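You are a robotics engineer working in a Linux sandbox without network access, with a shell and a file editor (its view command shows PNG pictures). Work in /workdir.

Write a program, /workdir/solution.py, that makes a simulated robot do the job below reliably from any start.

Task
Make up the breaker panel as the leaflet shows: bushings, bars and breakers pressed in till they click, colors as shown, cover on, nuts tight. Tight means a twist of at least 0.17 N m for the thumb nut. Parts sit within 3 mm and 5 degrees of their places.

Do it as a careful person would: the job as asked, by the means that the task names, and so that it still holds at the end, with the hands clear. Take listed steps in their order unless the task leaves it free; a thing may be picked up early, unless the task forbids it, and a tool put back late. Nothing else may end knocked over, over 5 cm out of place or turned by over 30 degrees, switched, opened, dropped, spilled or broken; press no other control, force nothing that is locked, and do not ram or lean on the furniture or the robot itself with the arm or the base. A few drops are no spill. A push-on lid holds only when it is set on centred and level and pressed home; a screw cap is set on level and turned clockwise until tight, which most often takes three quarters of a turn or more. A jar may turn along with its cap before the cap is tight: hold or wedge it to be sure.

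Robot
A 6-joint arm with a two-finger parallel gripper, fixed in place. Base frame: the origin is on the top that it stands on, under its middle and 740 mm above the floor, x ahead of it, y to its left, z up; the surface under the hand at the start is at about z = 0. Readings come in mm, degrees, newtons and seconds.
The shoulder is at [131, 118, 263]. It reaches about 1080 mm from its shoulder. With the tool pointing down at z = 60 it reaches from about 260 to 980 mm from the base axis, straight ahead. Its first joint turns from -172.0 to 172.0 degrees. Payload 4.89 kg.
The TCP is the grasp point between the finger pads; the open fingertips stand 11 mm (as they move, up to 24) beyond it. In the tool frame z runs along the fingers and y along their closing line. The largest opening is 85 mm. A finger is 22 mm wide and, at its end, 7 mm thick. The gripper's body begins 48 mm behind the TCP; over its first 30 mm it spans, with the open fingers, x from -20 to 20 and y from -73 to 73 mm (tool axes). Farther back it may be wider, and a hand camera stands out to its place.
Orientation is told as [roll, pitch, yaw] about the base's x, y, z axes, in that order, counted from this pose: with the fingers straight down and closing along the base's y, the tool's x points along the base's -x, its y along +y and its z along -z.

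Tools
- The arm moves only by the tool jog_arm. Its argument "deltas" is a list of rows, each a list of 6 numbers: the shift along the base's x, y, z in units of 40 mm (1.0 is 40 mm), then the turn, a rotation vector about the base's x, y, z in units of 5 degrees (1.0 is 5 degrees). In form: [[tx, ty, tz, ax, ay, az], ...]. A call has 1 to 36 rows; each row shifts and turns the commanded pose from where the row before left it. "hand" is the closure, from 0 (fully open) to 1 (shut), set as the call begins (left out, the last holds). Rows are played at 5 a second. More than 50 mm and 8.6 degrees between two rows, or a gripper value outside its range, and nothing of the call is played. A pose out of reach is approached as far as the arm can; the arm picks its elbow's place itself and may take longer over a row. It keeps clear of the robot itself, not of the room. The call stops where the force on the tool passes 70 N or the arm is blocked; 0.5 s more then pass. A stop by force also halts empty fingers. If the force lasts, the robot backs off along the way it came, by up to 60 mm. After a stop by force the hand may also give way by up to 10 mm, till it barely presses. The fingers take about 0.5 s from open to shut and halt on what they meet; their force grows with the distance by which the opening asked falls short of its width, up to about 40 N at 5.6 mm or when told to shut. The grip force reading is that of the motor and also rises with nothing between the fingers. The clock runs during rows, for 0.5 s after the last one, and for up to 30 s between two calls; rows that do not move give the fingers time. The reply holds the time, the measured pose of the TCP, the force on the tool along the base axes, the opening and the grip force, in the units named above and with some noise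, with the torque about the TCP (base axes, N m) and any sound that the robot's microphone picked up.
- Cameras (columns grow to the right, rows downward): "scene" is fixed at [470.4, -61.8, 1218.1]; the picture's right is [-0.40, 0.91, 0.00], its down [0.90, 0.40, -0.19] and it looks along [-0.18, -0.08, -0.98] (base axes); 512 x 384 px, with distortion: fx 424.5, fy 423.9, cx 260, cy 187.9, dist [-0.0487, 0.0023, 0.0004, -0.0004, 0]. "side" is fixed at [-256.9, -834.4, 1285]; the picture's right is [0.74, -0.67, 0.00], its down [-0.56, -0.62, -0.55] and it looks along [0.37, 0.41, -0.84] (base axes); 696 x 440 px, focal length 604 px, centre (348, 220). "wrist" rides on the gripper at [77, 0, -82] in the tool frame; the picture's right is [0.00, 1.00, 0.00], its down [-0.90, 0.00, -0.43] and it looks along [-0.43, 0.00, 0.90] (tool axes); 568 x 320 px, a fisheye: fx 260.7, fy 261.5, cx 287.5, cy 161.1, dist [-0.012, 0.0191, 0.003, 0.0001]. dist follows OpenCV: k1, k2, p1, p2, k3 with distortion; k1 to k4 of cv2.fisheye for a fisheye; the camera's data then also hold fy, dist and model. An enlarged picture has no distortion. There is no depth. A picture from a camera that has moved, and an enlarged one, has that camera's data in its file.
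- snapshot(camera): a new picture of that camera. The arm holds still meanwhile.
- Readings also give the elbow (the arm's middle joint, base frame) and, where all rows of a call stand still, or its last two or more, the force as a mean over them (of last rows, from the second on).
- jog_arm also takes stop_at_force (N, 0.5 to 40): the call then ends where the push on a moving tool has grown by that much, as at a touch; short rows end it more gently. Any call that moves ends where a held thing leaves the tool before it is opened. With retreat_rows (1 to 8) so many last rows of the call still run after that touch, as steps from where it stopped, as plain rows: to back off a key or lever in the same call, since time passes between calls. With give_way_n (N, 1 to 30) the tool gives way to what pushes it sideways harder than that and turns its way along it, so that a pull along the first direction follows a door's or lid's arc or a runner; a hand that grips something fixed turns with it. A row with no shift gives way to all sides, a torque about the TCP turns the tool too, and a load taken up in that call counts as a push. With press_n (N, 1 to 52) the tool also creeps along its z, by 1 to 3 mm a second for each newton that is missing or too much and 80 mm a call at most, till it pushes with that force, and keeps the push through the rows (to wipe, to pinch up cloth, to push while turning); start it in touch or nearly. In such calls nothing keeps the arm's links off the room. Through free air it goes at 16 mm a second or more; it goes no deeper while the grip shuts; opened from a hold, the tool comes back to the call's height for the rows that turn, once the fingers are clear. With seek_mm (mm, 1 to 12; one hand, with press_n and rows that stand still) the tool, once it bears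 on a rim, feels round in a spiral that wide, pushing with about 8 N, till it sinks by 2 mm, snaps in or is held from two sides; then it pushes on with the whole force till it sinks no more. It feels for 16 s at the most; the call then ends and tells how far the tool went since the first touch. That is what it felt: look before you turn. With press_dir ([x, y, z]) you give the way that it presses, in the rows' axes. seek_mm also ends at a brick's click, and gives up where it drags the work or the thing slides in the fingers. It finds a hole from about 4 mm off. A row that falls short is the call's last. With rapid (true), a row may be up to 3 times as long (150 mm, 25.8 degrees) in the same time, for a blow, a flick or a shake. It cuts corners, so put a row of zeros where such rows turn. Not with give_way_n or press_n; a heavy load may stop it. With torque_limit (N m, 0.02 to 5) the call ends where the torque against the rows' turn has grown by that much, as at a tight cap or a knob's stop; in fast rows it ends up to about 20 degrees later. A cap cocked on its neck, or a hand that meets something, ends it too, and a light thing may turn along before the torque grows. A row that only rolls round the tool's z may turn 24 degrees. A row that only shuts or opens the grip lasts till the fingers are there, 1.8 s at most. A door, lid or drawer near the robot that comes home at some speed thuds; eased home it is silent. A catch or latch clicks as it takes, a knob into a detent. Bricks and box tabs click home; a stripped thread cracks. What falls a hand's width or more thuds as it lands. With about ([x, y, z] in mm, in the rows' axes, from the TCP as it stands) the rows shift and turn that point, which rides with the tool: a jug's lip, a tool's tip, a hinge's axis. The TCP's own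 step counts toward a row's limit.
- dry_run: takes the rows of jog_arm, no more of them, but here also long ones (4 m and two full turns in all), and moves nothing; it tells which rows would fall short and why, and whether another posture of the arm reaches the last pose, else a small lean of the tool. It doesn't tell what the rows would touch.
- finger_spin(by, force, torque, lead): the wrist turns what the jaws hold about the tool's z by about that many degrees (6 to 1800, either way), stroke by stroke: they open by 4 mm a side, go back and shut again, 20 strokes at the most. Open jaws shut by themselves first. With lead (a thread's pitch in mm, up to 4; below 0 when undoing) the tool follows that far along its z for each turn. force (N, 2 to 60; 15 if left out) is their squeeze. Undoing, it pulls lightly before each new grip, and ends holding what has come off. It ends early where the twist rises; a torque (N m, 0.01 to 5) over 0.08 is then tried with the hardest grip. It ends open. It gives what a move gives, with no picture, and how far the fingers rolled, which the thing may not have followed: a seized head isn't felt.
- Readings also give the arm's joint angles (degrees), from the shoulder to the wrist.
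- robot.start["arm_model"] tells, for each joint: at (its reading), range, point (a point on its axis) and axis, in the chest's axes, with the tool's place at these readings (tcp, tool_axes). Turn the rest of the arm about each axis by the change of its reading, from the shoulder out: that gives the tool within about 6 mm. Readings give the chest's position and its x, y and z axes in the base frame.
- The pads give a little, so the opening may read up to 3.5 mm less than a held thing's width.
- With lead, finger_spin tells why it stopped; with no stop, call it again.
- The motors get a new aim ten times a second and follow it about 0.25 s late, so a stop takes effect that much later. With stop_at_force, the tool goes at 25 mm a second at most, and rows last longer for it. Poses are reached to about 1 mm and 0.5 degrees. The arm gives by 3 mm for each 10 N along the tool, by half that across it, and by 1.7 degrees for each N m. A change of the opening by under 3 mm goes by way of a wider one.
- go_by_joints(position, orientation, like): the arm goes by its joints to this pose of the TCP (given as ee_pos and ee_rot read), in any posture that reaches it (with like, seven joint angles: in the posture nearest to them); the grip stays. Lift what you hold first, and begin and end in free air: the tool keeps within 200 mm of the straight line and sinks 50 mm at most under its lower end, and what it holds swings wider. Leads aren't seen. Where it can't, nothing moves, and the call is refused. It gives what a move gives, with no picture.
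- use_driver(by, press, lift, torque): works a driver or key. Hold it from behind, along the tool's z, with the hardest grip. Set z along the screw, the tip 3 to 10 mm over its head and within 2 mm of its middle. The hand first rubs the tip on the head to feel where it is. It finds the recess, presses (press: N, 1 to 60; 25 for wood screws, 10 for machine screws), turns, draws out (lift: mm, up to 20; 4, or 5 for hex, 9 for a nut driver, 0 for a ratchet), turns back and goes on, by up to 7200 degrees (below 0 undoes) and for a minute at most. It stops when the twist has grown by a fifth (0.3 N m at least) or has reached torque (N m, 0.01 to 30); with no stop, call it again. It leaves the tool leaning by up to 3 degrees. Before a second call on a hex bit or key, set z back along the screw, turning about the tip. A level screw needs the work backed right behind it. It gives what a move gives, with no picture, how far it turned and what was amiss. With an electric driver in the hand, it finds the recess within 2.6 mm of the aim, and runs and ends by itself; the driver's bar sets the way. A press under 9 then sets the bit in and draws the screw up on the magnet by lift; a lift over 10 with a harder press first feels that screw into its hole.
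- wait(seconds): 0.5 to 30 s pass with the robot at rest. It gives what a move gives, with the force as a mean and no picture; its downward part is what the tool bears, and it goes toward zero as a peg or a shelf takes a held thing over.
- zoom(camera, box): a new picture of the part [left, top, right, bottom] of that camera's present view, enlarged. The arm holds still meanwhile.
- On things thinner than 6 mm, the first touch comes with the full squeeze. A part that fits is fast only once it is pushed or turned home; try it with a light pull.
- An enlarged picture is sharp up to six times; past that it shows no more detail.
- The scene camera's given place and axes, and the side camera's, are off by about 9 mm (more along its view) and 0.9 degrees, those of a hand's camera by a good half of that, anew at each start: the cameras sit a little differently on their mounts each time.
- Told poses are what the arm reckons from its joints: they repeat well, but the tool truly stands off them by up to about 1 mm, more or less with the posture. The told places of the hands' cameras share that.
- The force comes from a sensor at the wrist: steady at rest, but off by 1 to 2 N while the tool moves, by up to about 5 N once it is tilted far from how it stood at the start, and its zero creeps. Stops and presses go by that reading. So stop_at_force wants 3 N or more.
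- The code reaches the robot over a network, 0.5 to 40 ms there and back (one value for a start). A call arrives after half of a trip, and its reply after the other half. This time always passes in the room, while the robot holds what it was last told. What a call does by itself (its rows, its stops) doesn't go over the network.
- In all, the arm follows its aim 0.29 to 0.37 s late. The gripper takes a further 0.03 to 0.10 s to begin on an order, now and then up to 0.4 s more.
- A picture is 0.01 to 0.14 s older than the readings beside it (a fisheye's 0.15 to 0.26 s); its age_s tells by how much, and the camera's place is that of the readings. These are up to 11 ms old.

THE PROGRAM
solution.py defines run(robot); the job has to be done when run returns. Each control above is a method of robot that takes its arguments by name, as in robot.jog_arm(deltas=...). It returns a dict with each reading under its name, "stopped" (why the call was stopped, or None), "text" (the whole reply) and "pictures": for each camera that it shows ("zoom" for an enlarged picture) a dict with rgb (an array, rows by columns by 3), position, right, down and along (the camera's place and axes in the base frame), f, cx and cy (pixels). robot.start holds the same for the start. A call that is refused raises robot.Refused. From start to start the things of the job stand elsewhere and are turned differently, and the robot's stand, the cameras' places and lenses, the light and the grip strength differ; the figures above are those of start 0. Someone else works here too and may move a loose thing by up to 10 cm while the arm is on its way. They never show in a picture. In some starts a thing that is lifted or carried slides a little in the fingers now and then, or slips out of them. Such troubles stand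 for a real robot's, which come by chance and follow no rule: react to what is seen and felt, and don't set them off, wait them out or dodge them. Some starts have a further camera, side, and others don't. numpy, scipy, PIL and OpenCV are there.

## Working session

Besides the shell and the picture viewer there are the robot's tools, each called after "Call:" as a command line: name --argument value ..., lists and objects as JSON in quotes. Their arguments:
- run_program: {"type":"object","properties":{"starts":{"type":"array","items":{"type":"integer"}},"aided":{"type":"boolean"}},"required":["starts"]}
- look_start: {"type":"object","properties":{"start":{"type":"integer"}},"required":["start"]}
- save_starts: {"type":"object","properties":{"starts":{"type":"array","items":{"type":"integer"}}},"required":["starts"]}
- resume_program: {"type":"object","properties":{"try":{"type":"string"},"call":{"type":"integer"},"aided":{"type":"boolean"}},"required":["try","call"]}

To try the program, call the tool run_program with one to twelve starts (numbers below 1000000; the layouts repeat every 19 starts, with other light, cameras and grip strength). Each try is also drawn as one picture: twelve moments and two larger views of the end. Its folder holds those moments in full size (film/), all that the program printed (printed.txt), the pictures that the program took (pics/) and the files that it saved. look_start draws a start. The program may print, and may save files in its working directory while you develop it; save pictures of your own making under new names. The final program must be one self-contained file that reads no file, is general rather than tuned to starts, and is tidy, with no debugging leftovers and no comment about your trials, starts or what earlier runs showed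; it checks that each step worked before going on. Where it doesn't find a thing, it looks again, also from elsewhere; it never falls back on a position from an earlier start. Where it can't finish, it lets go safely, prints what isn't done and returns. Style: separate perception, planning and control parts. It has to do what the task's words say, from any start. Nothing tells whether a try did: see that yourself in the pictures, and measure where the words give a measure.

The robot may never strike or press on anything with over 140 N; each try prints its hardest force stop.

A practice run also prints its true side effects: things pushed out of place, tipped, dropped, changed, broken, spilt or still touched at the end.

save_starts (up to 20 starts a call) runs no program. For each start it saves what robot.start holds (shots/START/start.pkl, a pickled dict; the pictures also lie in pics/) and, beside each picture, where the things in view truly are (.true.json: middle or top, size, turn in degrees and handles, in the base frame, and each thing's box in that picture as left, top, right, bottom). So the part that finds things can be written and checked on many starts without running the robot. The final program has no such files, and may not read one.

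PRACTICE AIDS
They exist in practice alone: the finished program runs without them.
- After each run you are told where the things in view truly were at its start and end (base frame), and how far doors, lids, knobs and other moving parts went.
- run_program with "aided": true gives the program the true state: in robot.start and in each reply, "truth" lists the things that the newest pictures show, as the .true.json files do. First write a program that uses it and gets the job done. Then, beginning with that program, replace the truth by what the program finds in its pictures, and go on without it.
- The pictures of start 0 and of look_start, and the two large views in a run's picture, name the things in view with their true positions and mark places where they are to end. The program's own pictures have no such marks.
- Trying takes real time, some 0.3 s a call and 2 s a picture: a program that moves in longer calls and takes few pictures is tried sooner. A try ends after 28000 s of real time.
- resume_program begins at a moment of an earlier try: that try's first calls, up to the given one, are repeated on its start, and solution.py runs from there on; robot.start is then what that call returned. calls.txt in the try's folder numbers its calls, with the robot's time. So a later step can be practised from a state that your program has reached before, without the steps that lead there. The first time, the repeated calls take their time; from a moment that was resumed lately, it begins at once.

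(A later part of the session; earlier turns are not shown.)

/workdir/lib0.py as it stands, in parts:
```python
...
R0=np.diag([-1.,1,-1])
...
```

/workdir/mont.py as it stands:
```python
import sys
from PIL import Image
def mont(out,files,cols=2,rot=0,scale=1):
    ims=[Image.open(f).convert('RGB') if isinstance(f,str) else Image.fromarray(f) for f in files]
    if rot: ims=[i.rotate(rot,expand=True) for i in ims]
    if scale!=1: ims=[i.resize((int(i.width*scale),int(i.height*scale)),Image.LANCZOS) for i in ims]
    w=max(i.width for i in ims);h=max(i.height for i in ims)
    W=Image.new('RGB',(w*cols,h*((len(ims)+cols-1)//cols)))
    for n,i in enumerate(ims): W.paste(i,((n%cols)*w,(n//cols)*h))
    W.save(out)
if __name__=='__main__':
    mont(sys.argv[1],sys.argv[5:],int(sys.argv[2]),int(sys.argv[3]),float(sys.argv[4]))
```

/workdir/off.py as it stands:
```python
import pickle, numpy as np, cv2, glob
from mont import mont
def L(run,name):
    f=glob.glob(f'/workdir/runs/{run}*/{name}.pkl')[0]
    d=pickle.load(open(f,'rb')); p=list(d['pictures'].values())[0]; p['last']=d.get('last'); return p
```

View /workdir/v/a.png

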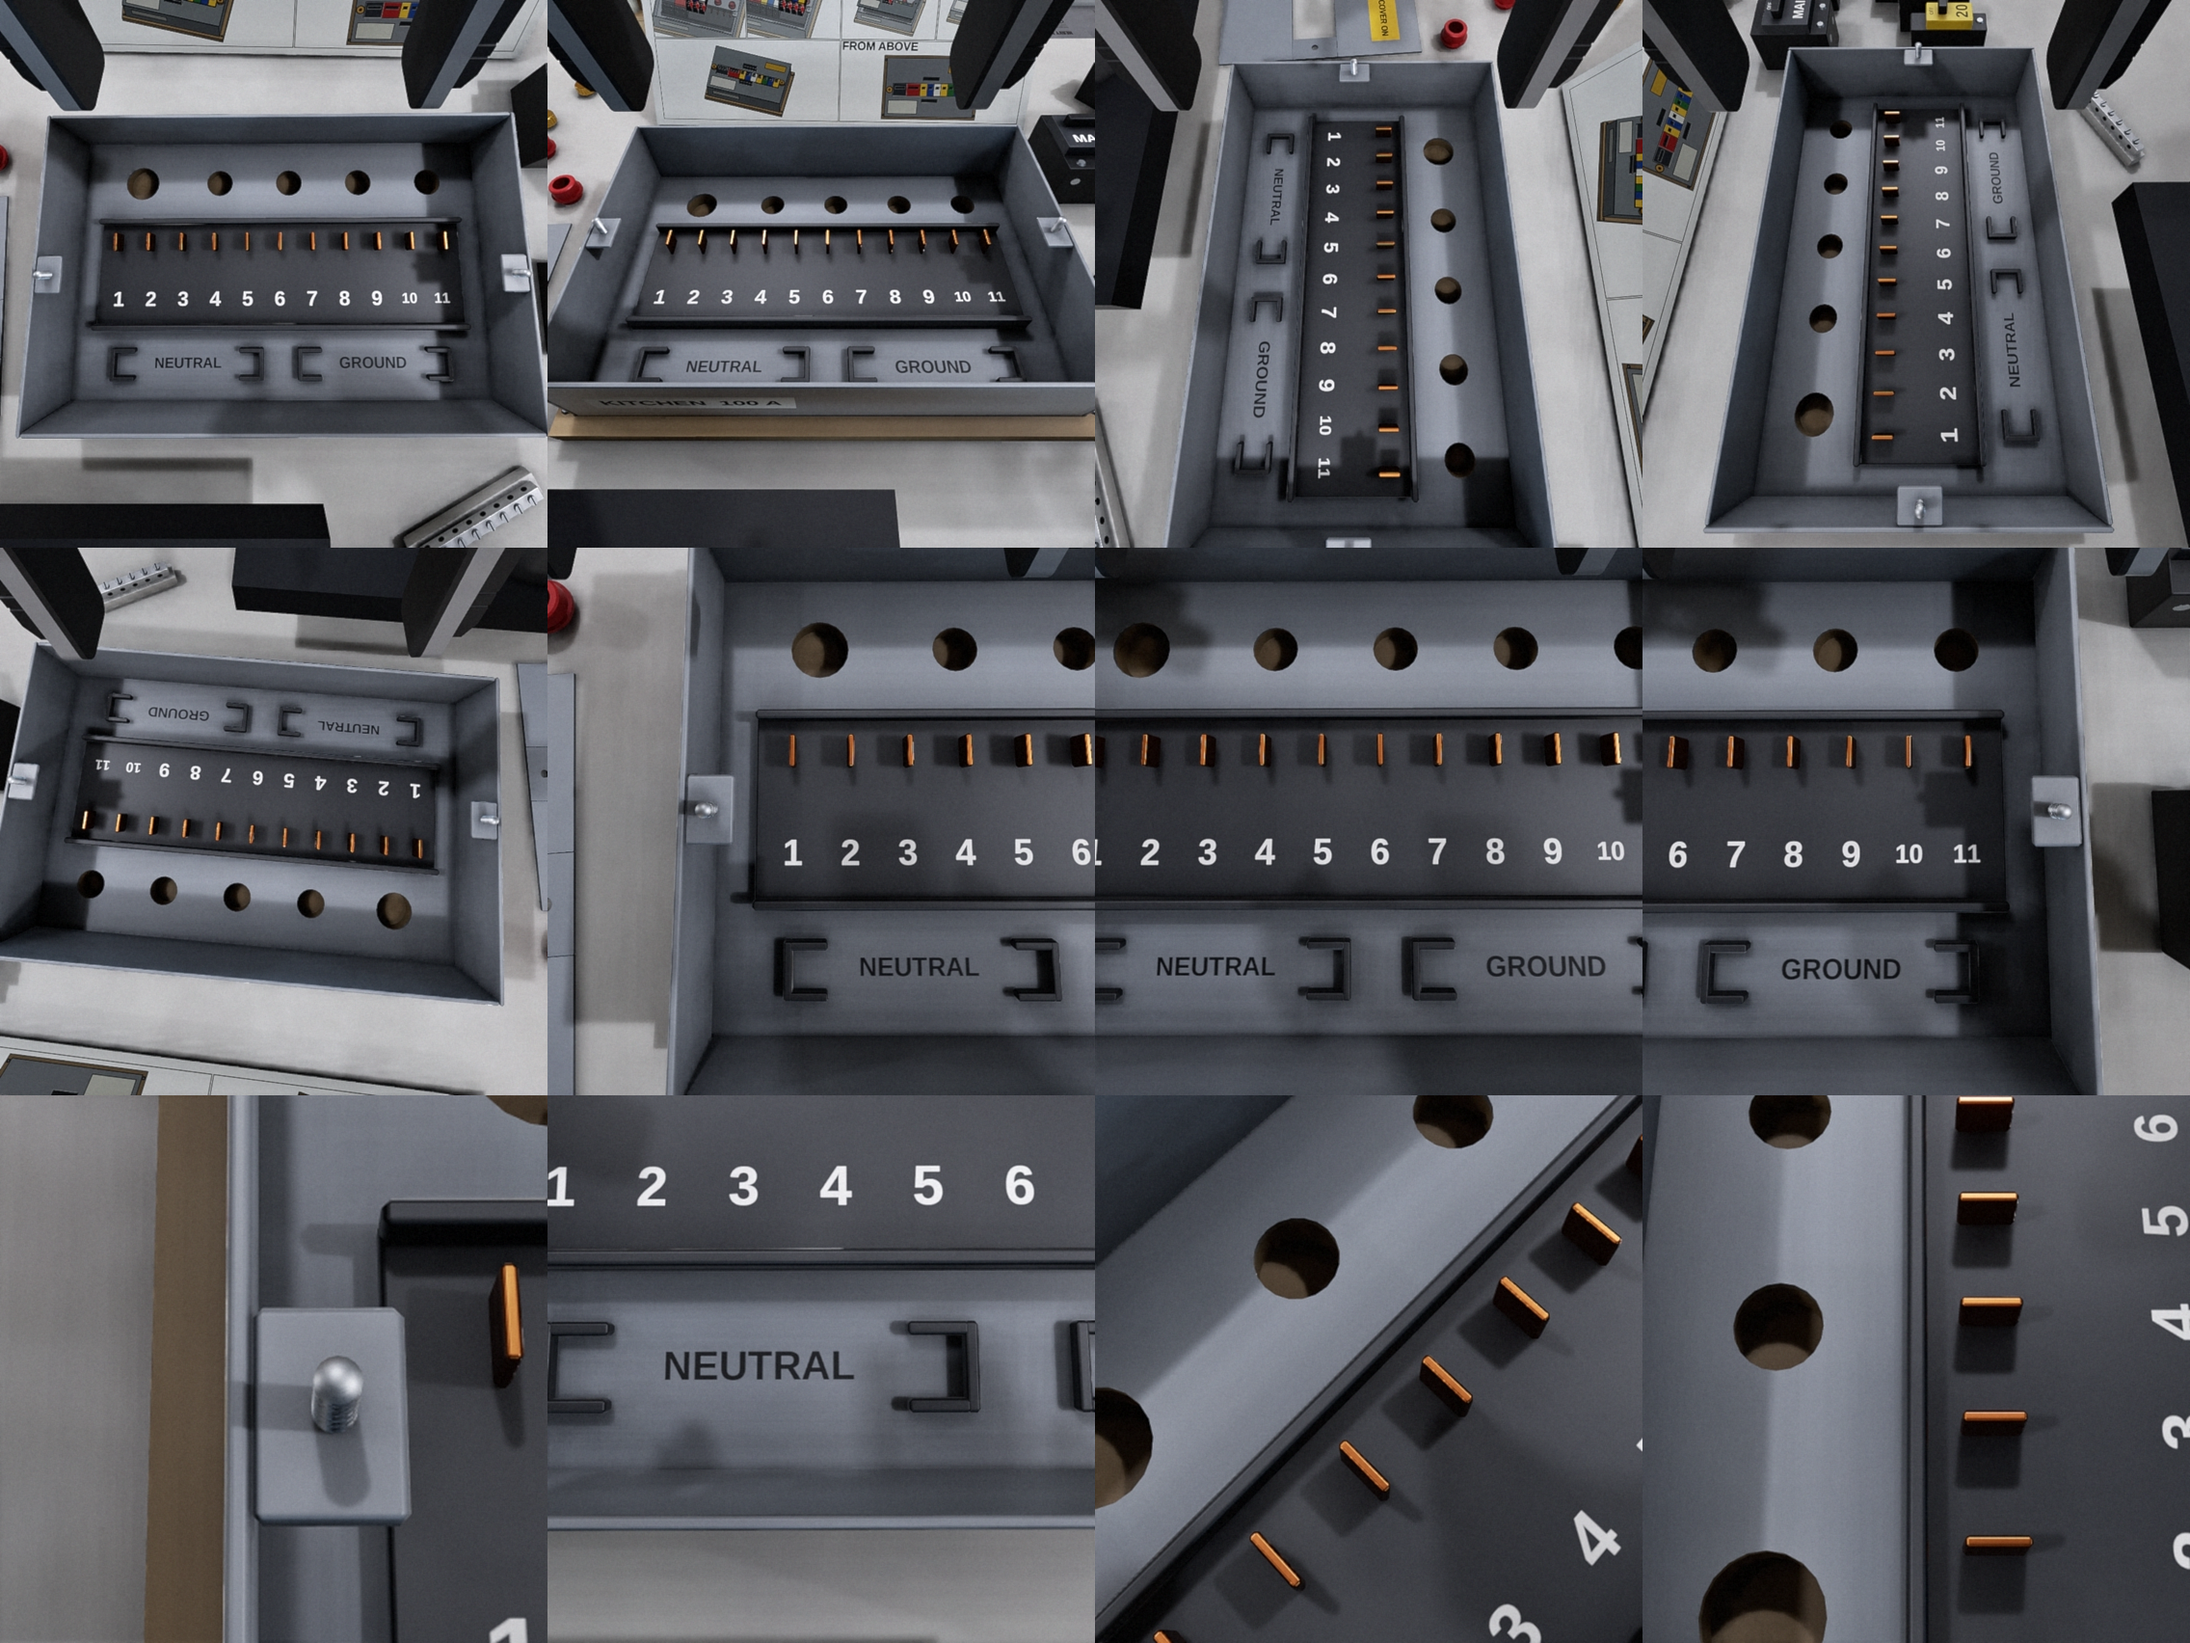

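View /workdir/v/b.png

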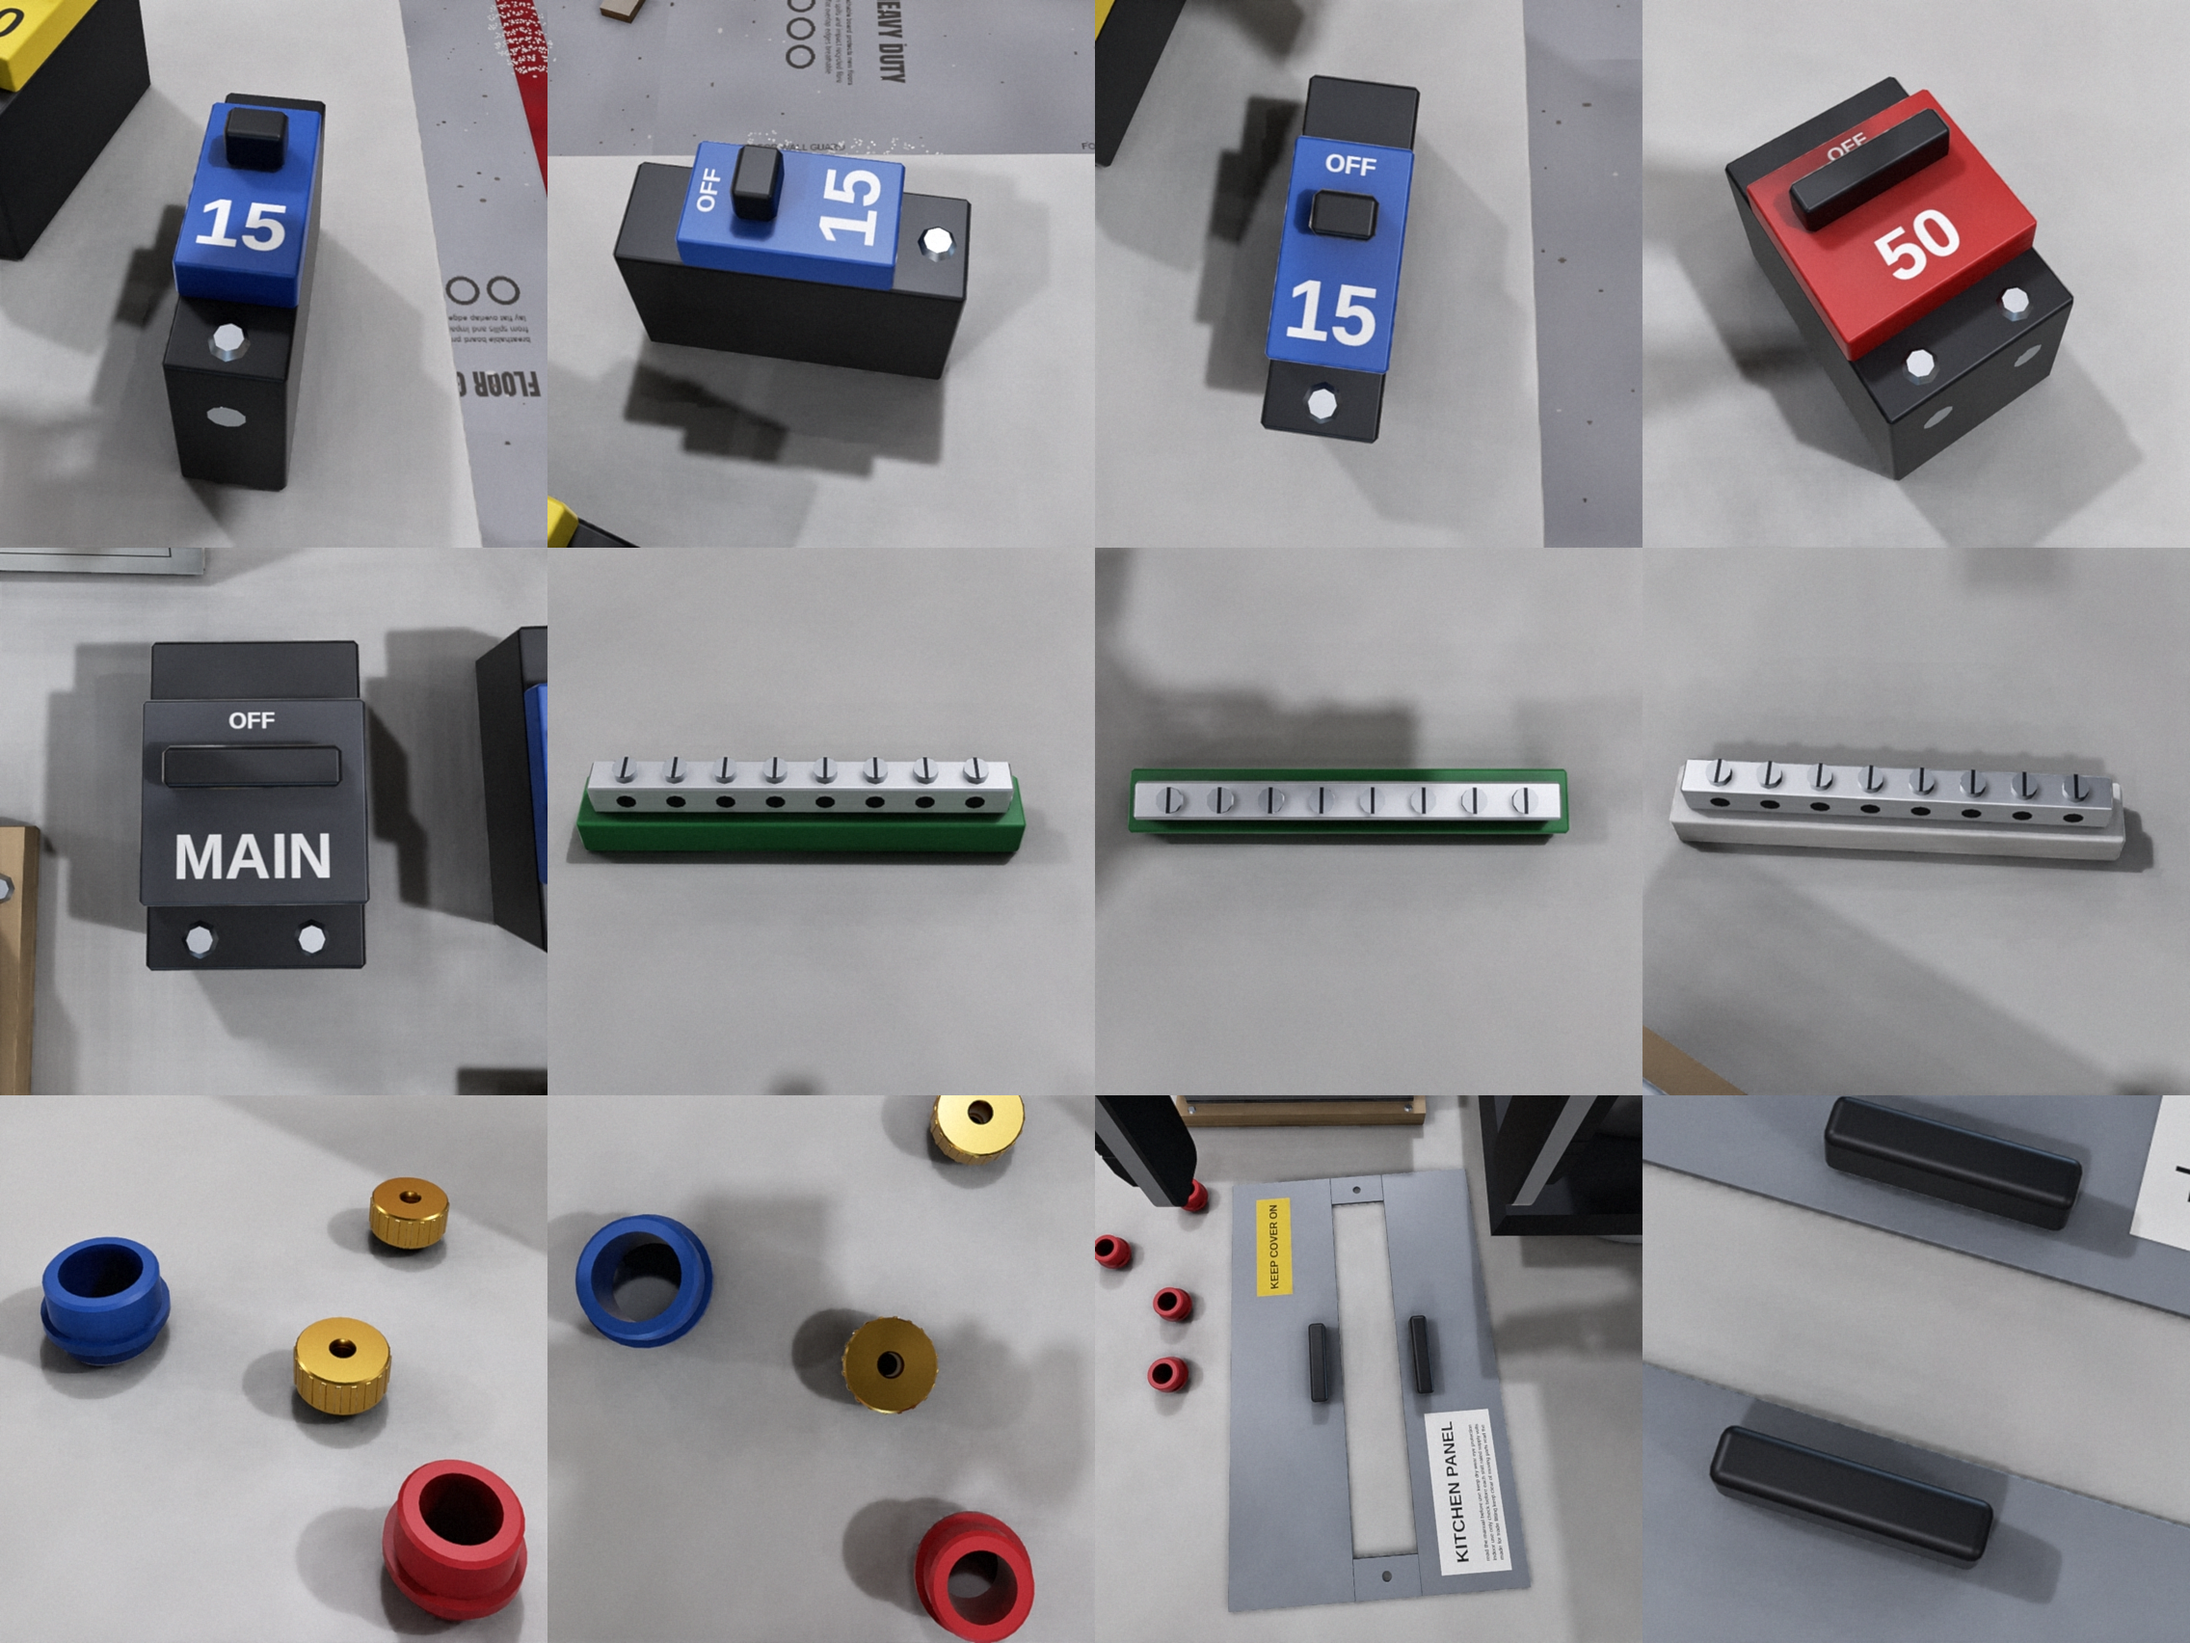

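```bash
cd /workdir; cat >> off.py <<'EOF'
from scipy.spatial.transform import Rotation as Rot
from scipy.optimize import least_squares
class V:
    def __init__(s,p,cal=np.zeros(6)):
        s.p=p; s.rgb=p['rgb']; s.f,s.cx,s.cy=p['f'],p['cx'],p['cy']
        R=np.array([p['right'],p['down'],p['along']]); u,_,vt=np.linalg.svd(R); s.R0=u@vt; s.t0=np.array(p['position'],float); s.set(cal)
    def set(s,cal):
        s.R=Rot.from_rotvec(np.radians(cal[3:6])).as_matrix()@s.R0; s.t=s.t0+s.R0.T@cal[:3]; return s
    def proj(s,P):
        q=(np.asarray(P,float)-s.t)@s.R.T
        return q[...,:2]/q[...,2:]*s.f+[s.cx-.5,s.cy-.5]
    def ray(s,uv):
        uv=np.asarray(uv,float); d=np.concatenate([(uv-[s.cx-.5,s.cy-.5])/s.f,np.ones(uv.shape[:-1]+(1,))],-1)@s.R
        return d/np.linalg.norm(d,axis=-1,keepdims=True)
    def onz(s,uv,z):
        d=s.ray(uv); return s.t+d*((z-s.t[2])/d[...,2:])
    def ortho(s,c,half,z,res=4,yaw=0):
        """picture as seen from the robot: up=+x, left=+y"""
        n0,n1=int(2*half[0]*res),int(2*half[1]*res)
        a=half[0]-(np.arange(n0)+.5)/res; b=half[1]-(np.arange(n1)+.5)/res
        A,B=np.meshgrid(a,b,indexing='ij'); cs,sn=np.cos(np.radians(yaw)),np.sin(np.radians(yaw))
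        P=np.stack([c[0]+cs*A-sn*B,c[1]+sn*A+cs*B,np.full(A.shape,z*1.)],-1)
        uv=s.proj(P).astype('f4'); return cv2.remap(s.rgb,uv[...,0],uv[...,1],cv2.INTER_CUBIC)
def tri(views,uvs):
    A=np.zeros((3,3));b=np.zeros(3)
    for v,u in zip(views,uvs):
        d=v.ray(u);M=np.eye(3)-np.outer(d,d);A+=M;b+=M@v.t
    P=np.linalg.solve(A,b); return P,[float(np.linalg.norm(v.proj(P)-u).round(1)) for v,u in zip(views,uvs)]
EOF
cat > ba.py <<'EOF'
from off import *
names=[f'p{i}' for i in range(11)]+['q0','q1','q2','seat0']
vs=[V(L('004',n)) for n in names]
sift=cv2.SIFT_create(contrastThreshold=0.02)
def blobs(v):
    g=v.rgb.min(2).astype('f4'); k=int(v.f/25)|1
    op=cv2.morphologyEx(g,cv2.MORPH_OPEN,np.ones((k,k)))
    th=g-op; m=((th>70)&(op<100)).astype('u1')
    m2=cv2.dilate(m,np.ones((int(v.f/110)|1,)*2))
    n,lab,st,c=cv2.connectedComponentsWithStats(m2)
    out=[]
    for i in range(1,n):
        ys,xs=np.nonzero(lab==i); w=np.clip(th[ys,xs]-20,0,None)
        if len(ys)>30 and xs.min()>1 and ys.min()>1 and xs.max()<566 and ys.max()<566: out.append([(xs*w).sum()/w.sum(),(ys*w).sum()/w.sum()])
    return np.array(out)
for v,n in zip(vs,names):
    b=blobs(v); P=v.onz(b,25); s=(abs(P[:,0]-280)<25)&(abs(P[:,1]+180)<145)
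    v.b=b[s][np.argsort(-P[s,1])]; print(n,len(v.b),v.onz(v.b,25)[[0,-1],:2].round(1).tolist())
def holes(v):
    g=cv2.GaussianBlur(v.rgb.astype('f4'),(0,0),0.8); 
    r=(g[...,2]+4)/(g[...,0]+4); gray=g[...,2]
    out=[]
    k=int(v.f/7)|1
    cl=cv2.morphologyEx(gray,cv2.MORPH_CLOSE,np.ones((k,k)))
    m=(gray<cl*0.6).astype('u1')
    for c in cv2.findContours(m,cv2.RETR_EXTERNAL,cv2.CHAIN_APPROX_NONE)[0]:
        if len(c)<30: continue
        P=v.onz(c[:,0].astype(float),20)[:,:2]; ce=P.mean(0)
        A=np.c_[2*P,np.ones(len(P))]; x=np.linalg.lstsq(A,(P**2).sum(1),rcond=None)[0]; rr=np.linalg.norm(P-x[:2],axis=1)
        if 7<rr.mean()<16 and rr.std()<0.5: out.append(v.proj([x[0],x[1],20]))
    return np.array(out).reshape(-1,2)
obs=[]
D=vs[0].onz(vs[0].b,25); assert len(D)==11
for v in vs: v.h=holes(v)
H=vs[0].onz(vs[0].h,20); print(H)
H=np.array([[H[0,0],y,20] for y in (-72,-133,-187,-241,-295)]) if len(H)!=5 else H[np.argsort(-H[:,1])]
X=np.vstack([D,H])
for i,v in enumerate(vs):
    for uv,z in [(u,25) for u in v.b]+[(u,20) for u in v.h]:
        d=np.linalg.norm(X-v.onz(uv,z),axis=1)
        if d.min()<12: obs.append((i,d.argmin(),uv))
def res(x):
    for v in vs: v.set(x[:6])
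    P=x[6:].reshape(-1,3)
    return np.concatenate([vs[i].proj(P[j])-uv for i,j,uv in obs])
r=least_squares(res,np.r_[np.zeros(6),X.ravel()],loss='soft_l1',f_scale=0.5)
e=res(r.x).reshape(-1,2); print('cal',r.x[:6].round(2),'rms',np.sqrt((e**2).mean()),len(obs)); print(r.x[6:].reshape(-1,3).round(2))
for i,n in enumerate(names):
    s=[k for k,o in enumerate(obs) if o[0]==i]; print(n,len(s),e[s].mean(0).round(2),e[s].std(0).round(2),round(vs[i].f))
np.save('cal0.npy',r.x[:6])
EOF
python3 ba.py
```

```text
p0 11 [[273.1, -57.9], [274.3, -316.7]]
p1 11 [[274.1, -57.2], [275.2, -316.2]]
p2 11 [[269.8, -57.8], [270.9, -316.4]]
p3 11 [[267.9, -60.2], [268.7, -318.7]]
p4 11 [[273.1, -57.7], [274.3, -316.9]]
p5 12 [[275.8, -59.9], [255.1, -320.0]]
p6 10 [[276.6, -63.4], [277.5, -323.7]]
p7 11 [[276.4, -63.0], [278.0, -321.0]]
p8 11 [[274.6, -66.0], [275.6, -324.6]]
p9 10 [[271.1, -66.2], [272.7, -299.4]]
p10 11 [[276.7, -62.8], [277.7, -322.3]]
q0 6 [[273.3, -58.9], [274.2, -188.8]]
q1 9 [[273.2, -82.7], [274.0, -290.9]]
q2 6 [[273.3, -184.3], [273.4, -313.8]]
seat0 5 [[275.2, -83.2], [276.0, -187.1]]
[]Traceback (most recent call last):
  File "/workdir/ba.py", line 36, in <module>
    H=np.array([[H[0,0],y,20] for y in (-72,-133,-187,-241,-295)]) if len(H)!=5 else H[np.argsort(-H[:,1])]
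                 ~^^^^^
IndexError: index 0 is out of bounds for axis 0 with size 0
```

```bash
cd /workdir; python3 - <<'EOF'
import re
s=open('ba.py').read()
a=s.index('def holes'); b=s.index('obs=[]')
s=s[:a]+'''from scipy.ndimage import map_coordinates as mc
H0=np.array([[369,y,20] for y in (-72,-133,-187,-241,-295)],float)
def holes(v):
    g=cv2.GaussianBlur(v.rgb[...,2].astype('f4'),(0,0),0.7); out=[]
    for k,h in enumerate(H0):
        r0=13.5 if k==0 else 10.5
        o=v.ortho(h,(30,30),20,2)[...,2].astype('f4')
        yy,xx=np.mgrid[-36:37,-36:37]/2; rr=np.hypot(xx,yy); T=(rr>r0).astype('f4')
        m=cv2.matchTemplate(o,T,cv2.TM_CCOEFF_NORMED); i,j=np.unravel_index(m.argmax(),m.shape)
        if m.max()<0.7: continue
        c=h[:2]+[30-(i+36.5)/2,30-(j+36.5)/2]
        an=np.linspace(0,2*np.pi,48,endpoint=False); U=np.c_[np.cos(an),np.sin(an)]; t=np.arange(-3,3,.05)+r0
        P=c+U[:,None]*t[None,:,None]; uv=v.proj(np.concatenate([P,np.full(P.shape[:2]+(1,),20)],-1))
        if uv.min()<2 or uv.max()>565: continue
        pr=np.gradient(mc(g,[uv[...,1],uv[...,0]],order=3),axis=1); E=c+U*t[pr.argmax(1)][:,None]
        f=least_squares(lambda x:np.linalg.norm(E-x[:2],axis=1)-x[2],[*c,r0],loss='cauchy',f_scale=.2)
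        if np.median(abs(f.fun))<.2: out.append(v.proj([*f.x[:2],20])); RR.append((k,round(f.x[2],2)))
    return np.array(out).reshape(-1,2)
RR=[]
'''+s[b:]
s=s.replace("; print(n,len(v.b),v.onz(v.b,25)[[0,-1],:2].round(1).tolist())","")
s=s.replace("H=vs[0].onz(vs[0].h,20); print(H)","H=vs[0].onz(vs[0].h,20); print(H,[np.mean([r for k,r in RR if k==j]) for j in range(5)])")
open('ba.py','w').write(s)
EOF
python3 ba.py; python3 -c "
from off import *
v=V(L('004','p0')); o=v.ortho([300,-187],(125,185),20,3); mont('v/a.png',[o],1)"
```

```text
[[ 368.97615492  -70.33239283   20.        ]
 [ 369.32095217 -135.98563222   20.        ]
 [ 369.63241548 -194.71708014   20.        ]
 [ 369.9499259  -253.53882897   20.        ]] [np.float64(13.724615384615383), np.float64(10.69846153846154), np.float64(10.701999999999998), np.float64(10.755), np.float64(nan)]
cal [-5.83 -0.41  4.   -0.25 -0.2  -0.31] rms 0.22098351965964846 179
[[ 273.05  -63.75   26.54]
 [ 273.41  -89.38   26.93]
 [ 273.63 -115.04   27.02]
 [ 273.46 -140.47   27.03]
 [ 273.72 -165.41   26.98]
 [ 273.49 -190.71   26.64]
 [ 274.72 -216.35   26.41]
 [ 273.48 -241.68   26.44]
 [ 273.58 -267.17   26.5 ]
 [ 273.29 -292.95   26.57]
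 [ 273.07 -317.84   27.32]
 [ 367.6   -76.09   19.97]
 [ 367.56 -141.08   20.01]
 [ 367.54 -199.06   19.82]
 [ 369.76 -255.93   10.75]
 [ 369.22 -299.87   14.09]]
p0 14 [0.2  0.07] [0.08 0.07] 421
p1 14 [-0.3   0.13] [0.12 0.2 ] 420
p2 14 [-0.22 -0.19] [0.06 0.04] 421
p3 14 [ 0.17 -0.07] [0.05 0.14] 420
p4 14 [ 0.35 -0.15] [0.1  0.07] 380
p5 14 [0.3  0.13] [0.07 0.15] 421
p6 12 [ 0.01 -0.13] [0.06 0.16] 421
p7 13 [-0.09  0.09] [0.1  0.13] 420
p8 13 [-0.26 -0.09] [0.12 0.07] 420
p9 12 [-0.01 -0.  ] [0.07 0.08] 421
p10 13 [-0.09  0.11] [0.07 0.06] 380
q0 8 [-0.24  0.12] [0.17 0.11] 588
q1 12 [-0.12  0.24] [0.09 0.08] 587
q2 7 [0.22 0.06] [0.16 0.04] 591
seat0 5 [ 0.2  -0.68] [0.19 0.23] 860
numpy/_core/fromnumeric.py:3860: RuntimeWarning: Mean of empty slice.
  return _methods._mean(a, axis=axis, dtype=dtype,
numpy/_core/_methods.py:144: RuntimeWarning: invalid value encountered in scalar divide
  ret = ret.dtype.type(ret / rcount)
```

View /workdir/v/a.png

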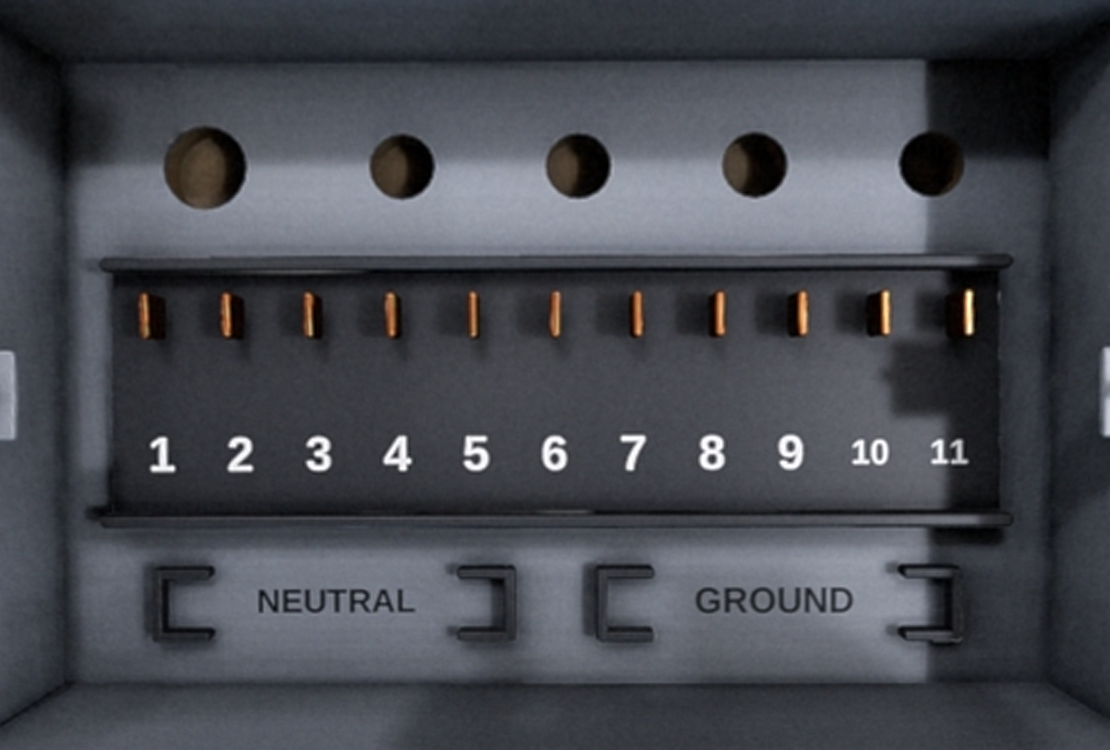

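```bash
cd /workdir; sed -i 's/(-72,-133,-187,-241,-295)/(-74,-139,-197,-255,-313)/g' ba.py; python3 ba.py | head -24; cat >> off.py <<'EOF'
def grid(o,c,half,res,step=10):
    o=o.copy()
    for x in np.arange(np.ceil((c[0]-half[0])/step)*step,c[0]+half[0],step):
        i=int(round((c[0]+half[0]-x)*res-.5)); o[i:i+1]=o[i:i+1]*.6+np.array([0,100,0]); cv2.putText(o,f'{x:.0f}',(0,i),0,.4,(255,255,0),1)
    for y in np.arange(np.ceil((c[1]-half[1])/step)*step,c[1]+half[1],step):
        j=int(round((c[1]+half[1]-y)*res-.5)); o[:,j:j+1]=o[:,j:j+1]*.6+np.array([0,100,0]); cv2.putText(o,f'{y:.0f}',(j,10),0,.4,(255,255,0),1)
    return o
def sweep(vs,c,half,zs,res=3):
    out=[]
    for z in zs:
        G=[]
        for v in vs:
            g=cv2.cvtColor(v.ortho(c,half,z,res),cv2.COLOR_RGB2GRAY).astype('f4'); g=np.log(g+10); g=cv2.GaussianBlur(g,(0,0),1)-cv2.GaussianBlur(g,(0,0),3); G.append(g.ravel()/np.linalg.norm(g))
        G=np.array(G); out.append((np.linalg.norm(G.sum(0))**2-len(G))/(len(G)*(len(G)-1)))
    out=np.array(out); return float(zs[out.argmax()]),round(float(out.max()),2)
EOF
python3 -c "
from off import *
cal=np.load('cal0.npy')
vs=[V(L('004',f'p{i}'),cal) for i in (0,1,2,4,5,6,7,8,9,10)]
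zs=np.arange(10,110,.5)
for n,c,h in [('neutral text',(225,-120),(6,28)),('stab top',(322,-190),(10,40)),('rail',(338,-190),(4,60)),('rail2',(254,-190),(4,60)),('bracket',(225,-66),(13,12)),('lug',(296,-32),(16,12)),('rim',(402,-190),(5,80)),('rimcorner',(402,-25),(8,8))]:
    print(n,sweep(vs,c,h,zs))
"
```

```text
[[ 368.97615492  -70.33239283   20.        ]
 [ 369.32095217 -135.98563222   20.        ]
 [ 369.63241548 -194.71708014   20.        ]
 [ 369.95569438 -253.54396516   20.        ]] [np.float64(13.724615384615383), np.float64(10.69846153846154), np.float64(10.699166666666665), np.float64(10.716153846153846), np.float64(nan)]
cal [-5.79 -0.4   3.96 -0.25 -0.19 -0.31] rms 0.21639468409004203 196
[[ 273.05  -63.74   26.55]
 [ 273.42  -89.38   26.95]
 [ 273.63 -115.04   27.04]
 [ 273.46 -140.47   27.04]
 [ 273.72 -165.41   27.  ]
 [ 273.49 -190.71   26.67]
 [ 274.72 -216.35   26.43]
 [ 273.48 -241.68   26.46]
 [ 273.57 -267.18   26.52]
 [ 273.28 -292.95   26.59]
 [ 273.07 -317.84   27.36]
 [ 367.61  -76.09   19.98]
 [ 367.56 -141.08   20.03]
 [ 367.53 -199.08   20.03]
 [ 367.53 -257.18   19.78]
 [ 349.8  -318.32   18.74]]
p0 15 [0.2  0.07] [0.09 0.07] 421
p1 15 [-0.3   0.14] [0.11 0.19] 420
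p2 15 [-0.22 -0.2 ] [0.06 0.04] 421
neutral text (21.0, 0.89)
stab top (41.5, 0.68)
rail (34.0, 0.86)
rail2 (18.0, 0.79)
bracket (24.5, 0.68)
lug (83.5, 0.51)
rim (82.5, 0.9)
rimcorner (82.5, 0.31)
numpy/_core/fromnumeric.py:3860: RuntimeWarning: Mean of empty slice.
  return _methods._mean(a, axis=axis, dtype=dtype,
numpy/_core/_methods.py:144: RuntimeWarning: invalid value encountered in scalar divide
  ret = ret.dtype.type(ret / rcount)
```

```bash
cd /workdir; python3 -c "
from off import *
cal=np.load('cal0.npy')
def G(n,c,h,z,res,step=10):
    o=V(L('004',n),cal).ortho(c,h,z,res); o=(255*(o/255)**0.6).astype('u1'); return grid(o,c,h,res,step)
mont('v/a.png',[G('q0',(300,-80),(50,50),34,8),G('stab2',(340,-130),(50,50),41,8),G('seat0',(235,-150),(50,50),30,8),G('q0',(235,-80),(50,50),30,8),G('q2',(235,-290),(50,50),30,8),G('s0',(296,-35),(25,25),82,16,5)],3)
"
```

```text
(no output)
```

View /workdir/v/a.png

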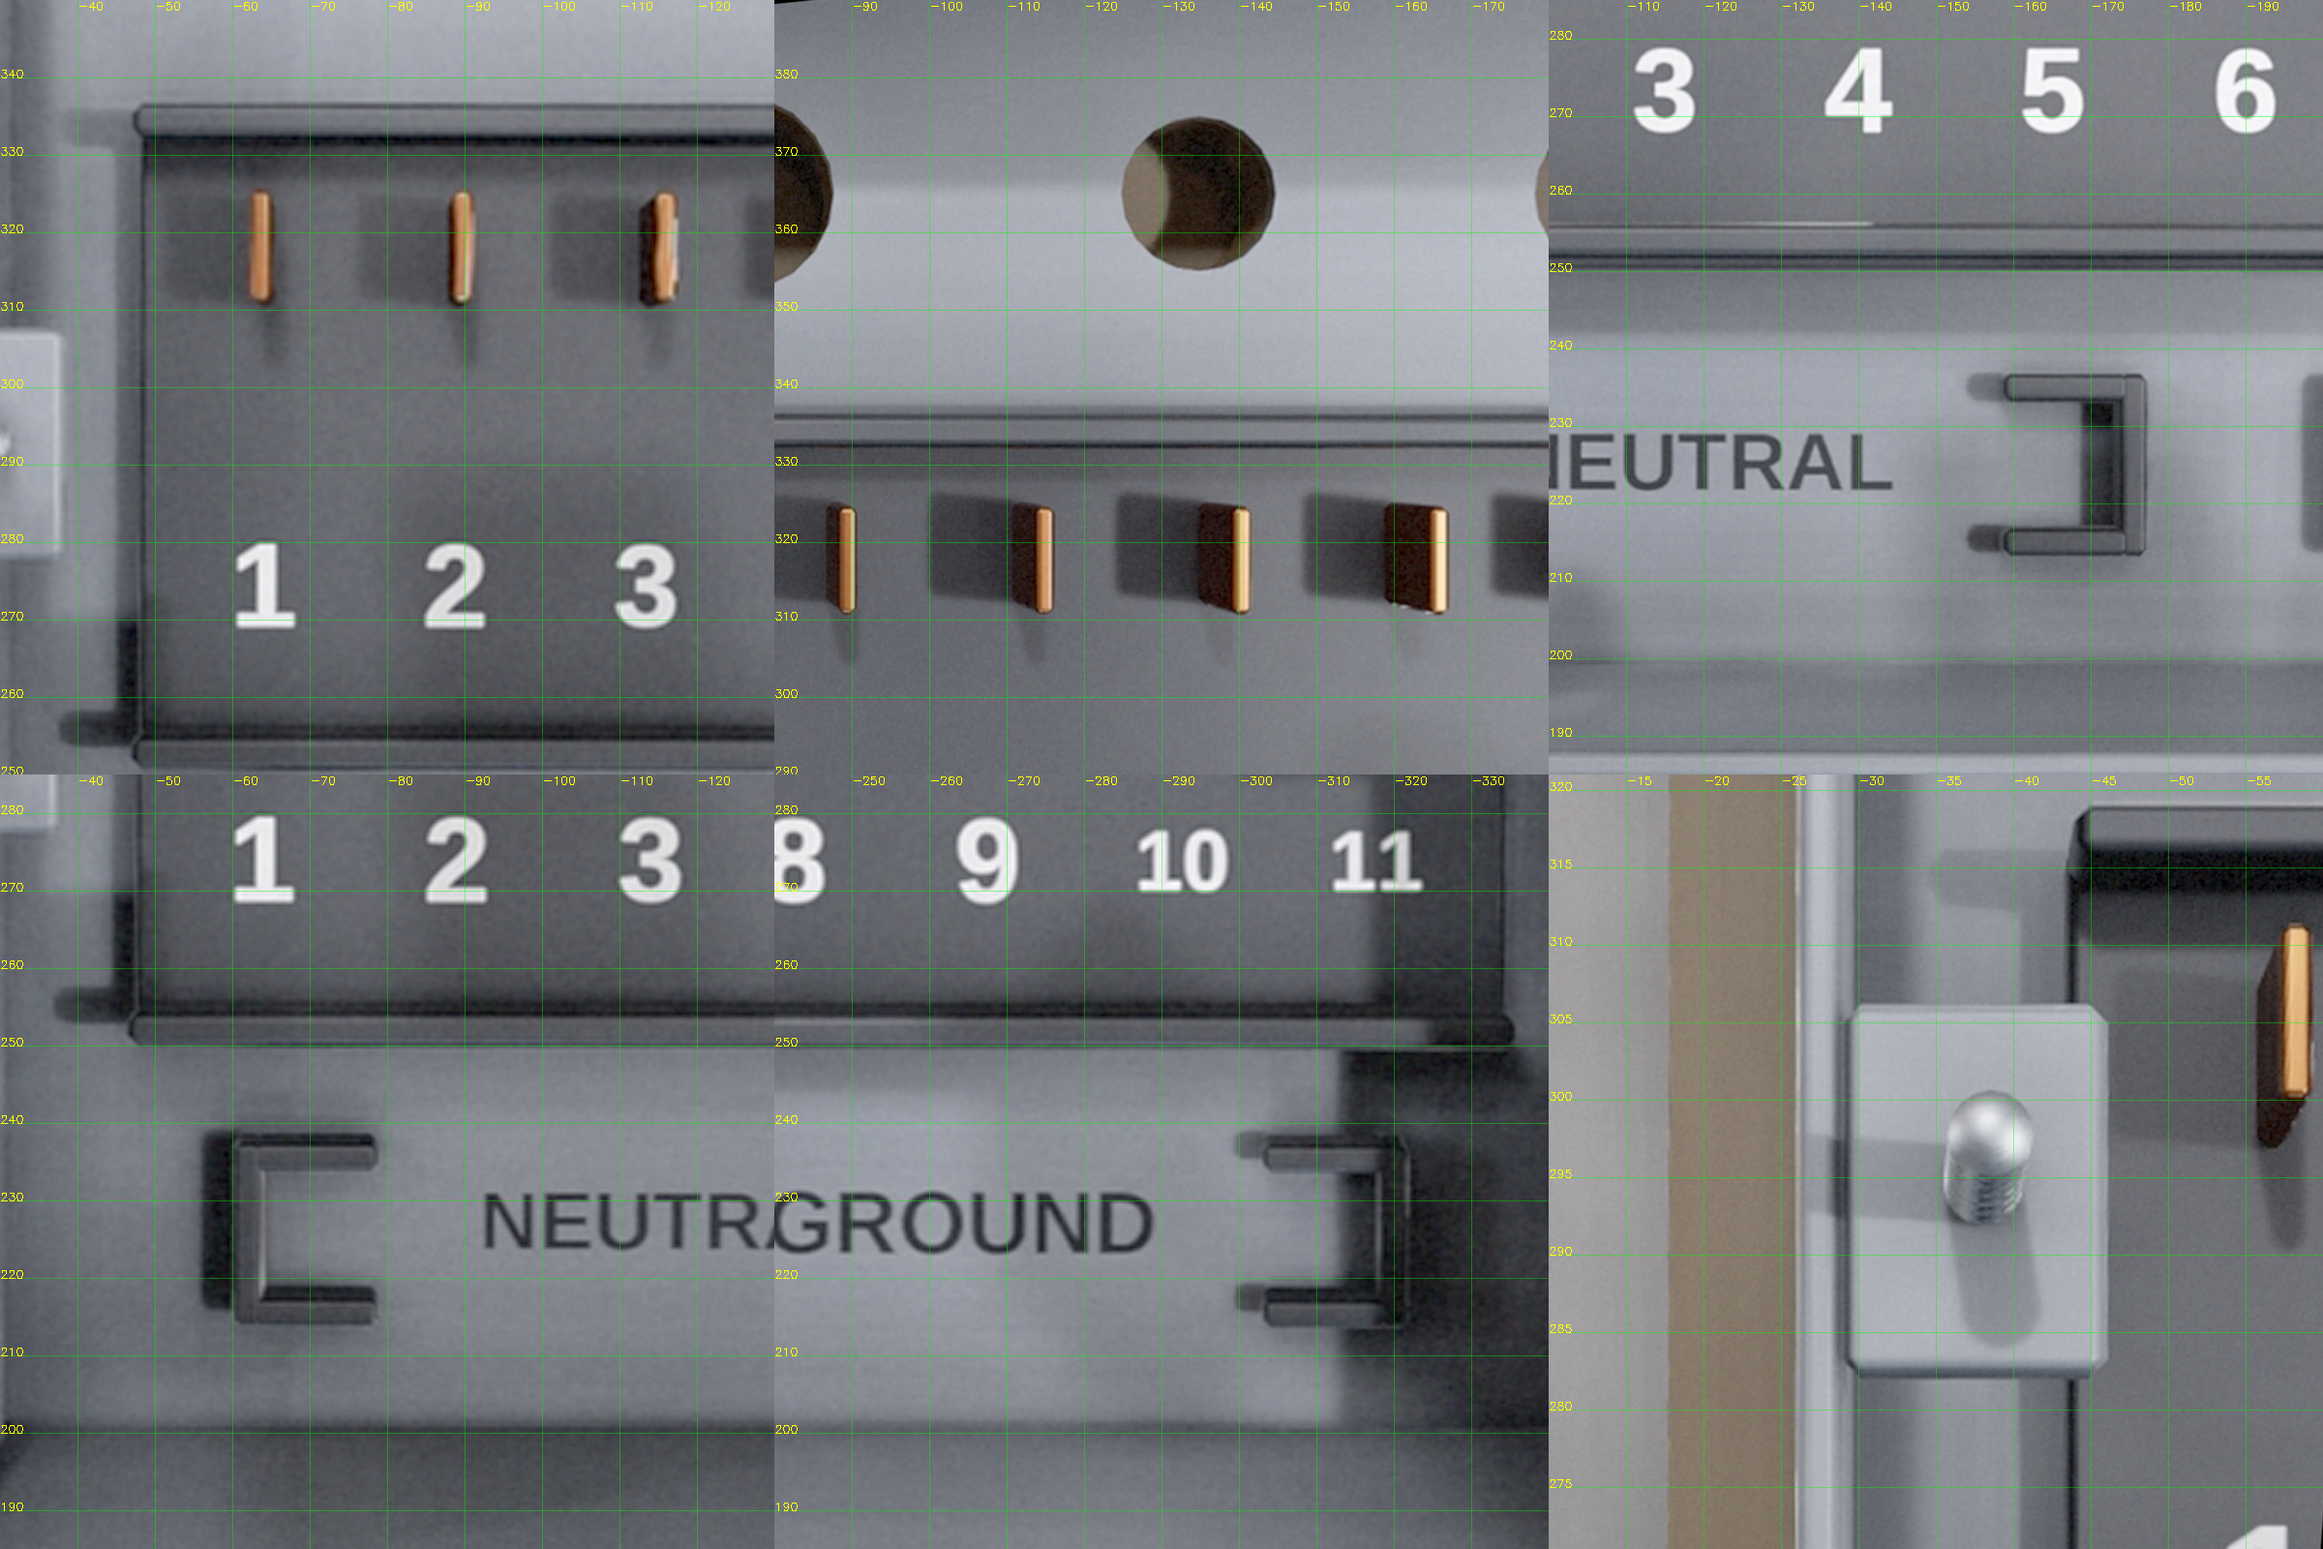

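```bash
cd /workdir; python3 -c "
from off import *
cal=np.load('cal0.npy')
def VS(s): return [V(L('004',n),cal) for n in s.split()]
b=VS('b0 b1 b2 b3'); zs=np.arange(0,90,.25)
print('brk text',sweep(b,(281,-688.5),(8,9),zs), 'screw',sweep(b,(262,-685.7),(5,5),zs),'toggle',sweep(b,(301,-691.3),(5,8),zs))
print('bar',sweep(VS('g0 g1'),(116,-581),(4,4),zs), 'cover label', sweep(VS('c0 c1'),(170,305),(15,40),zs),'handle',sweep(VS('c0 c1 c2'),(210,208),(9,32),zs))
def G(n,c,h,z,res,yaw=0,step=10):
    o=V(L('004',n),cal).ortho(c,h,z,res,yaw); o=(255*(o/255)**0.7).astype('u1'); return grid(o,(0,0),h,res,step)
mont('v/a.png',[G('b2',(292,-690),(45,45),66,7,-8),G('b2',(292,-690),(45,45),56,7,-8),G('m0',(422,-430),(45,45),66,7),G('g1',(116,-581),(63,63),19,5,-36),G('c0',(243,210),(175,175),2,1.8,4,20),G('u1',(515,165),(45,45),22,7)],3)
"
```

```text
brk text (63.5, 0.91) screw (52.75, 0.73) toggle (72.25, 0.22)
bar (21.75, 0.68) cover label (1.5, 0.96) handle (18.0, 0.59)
```

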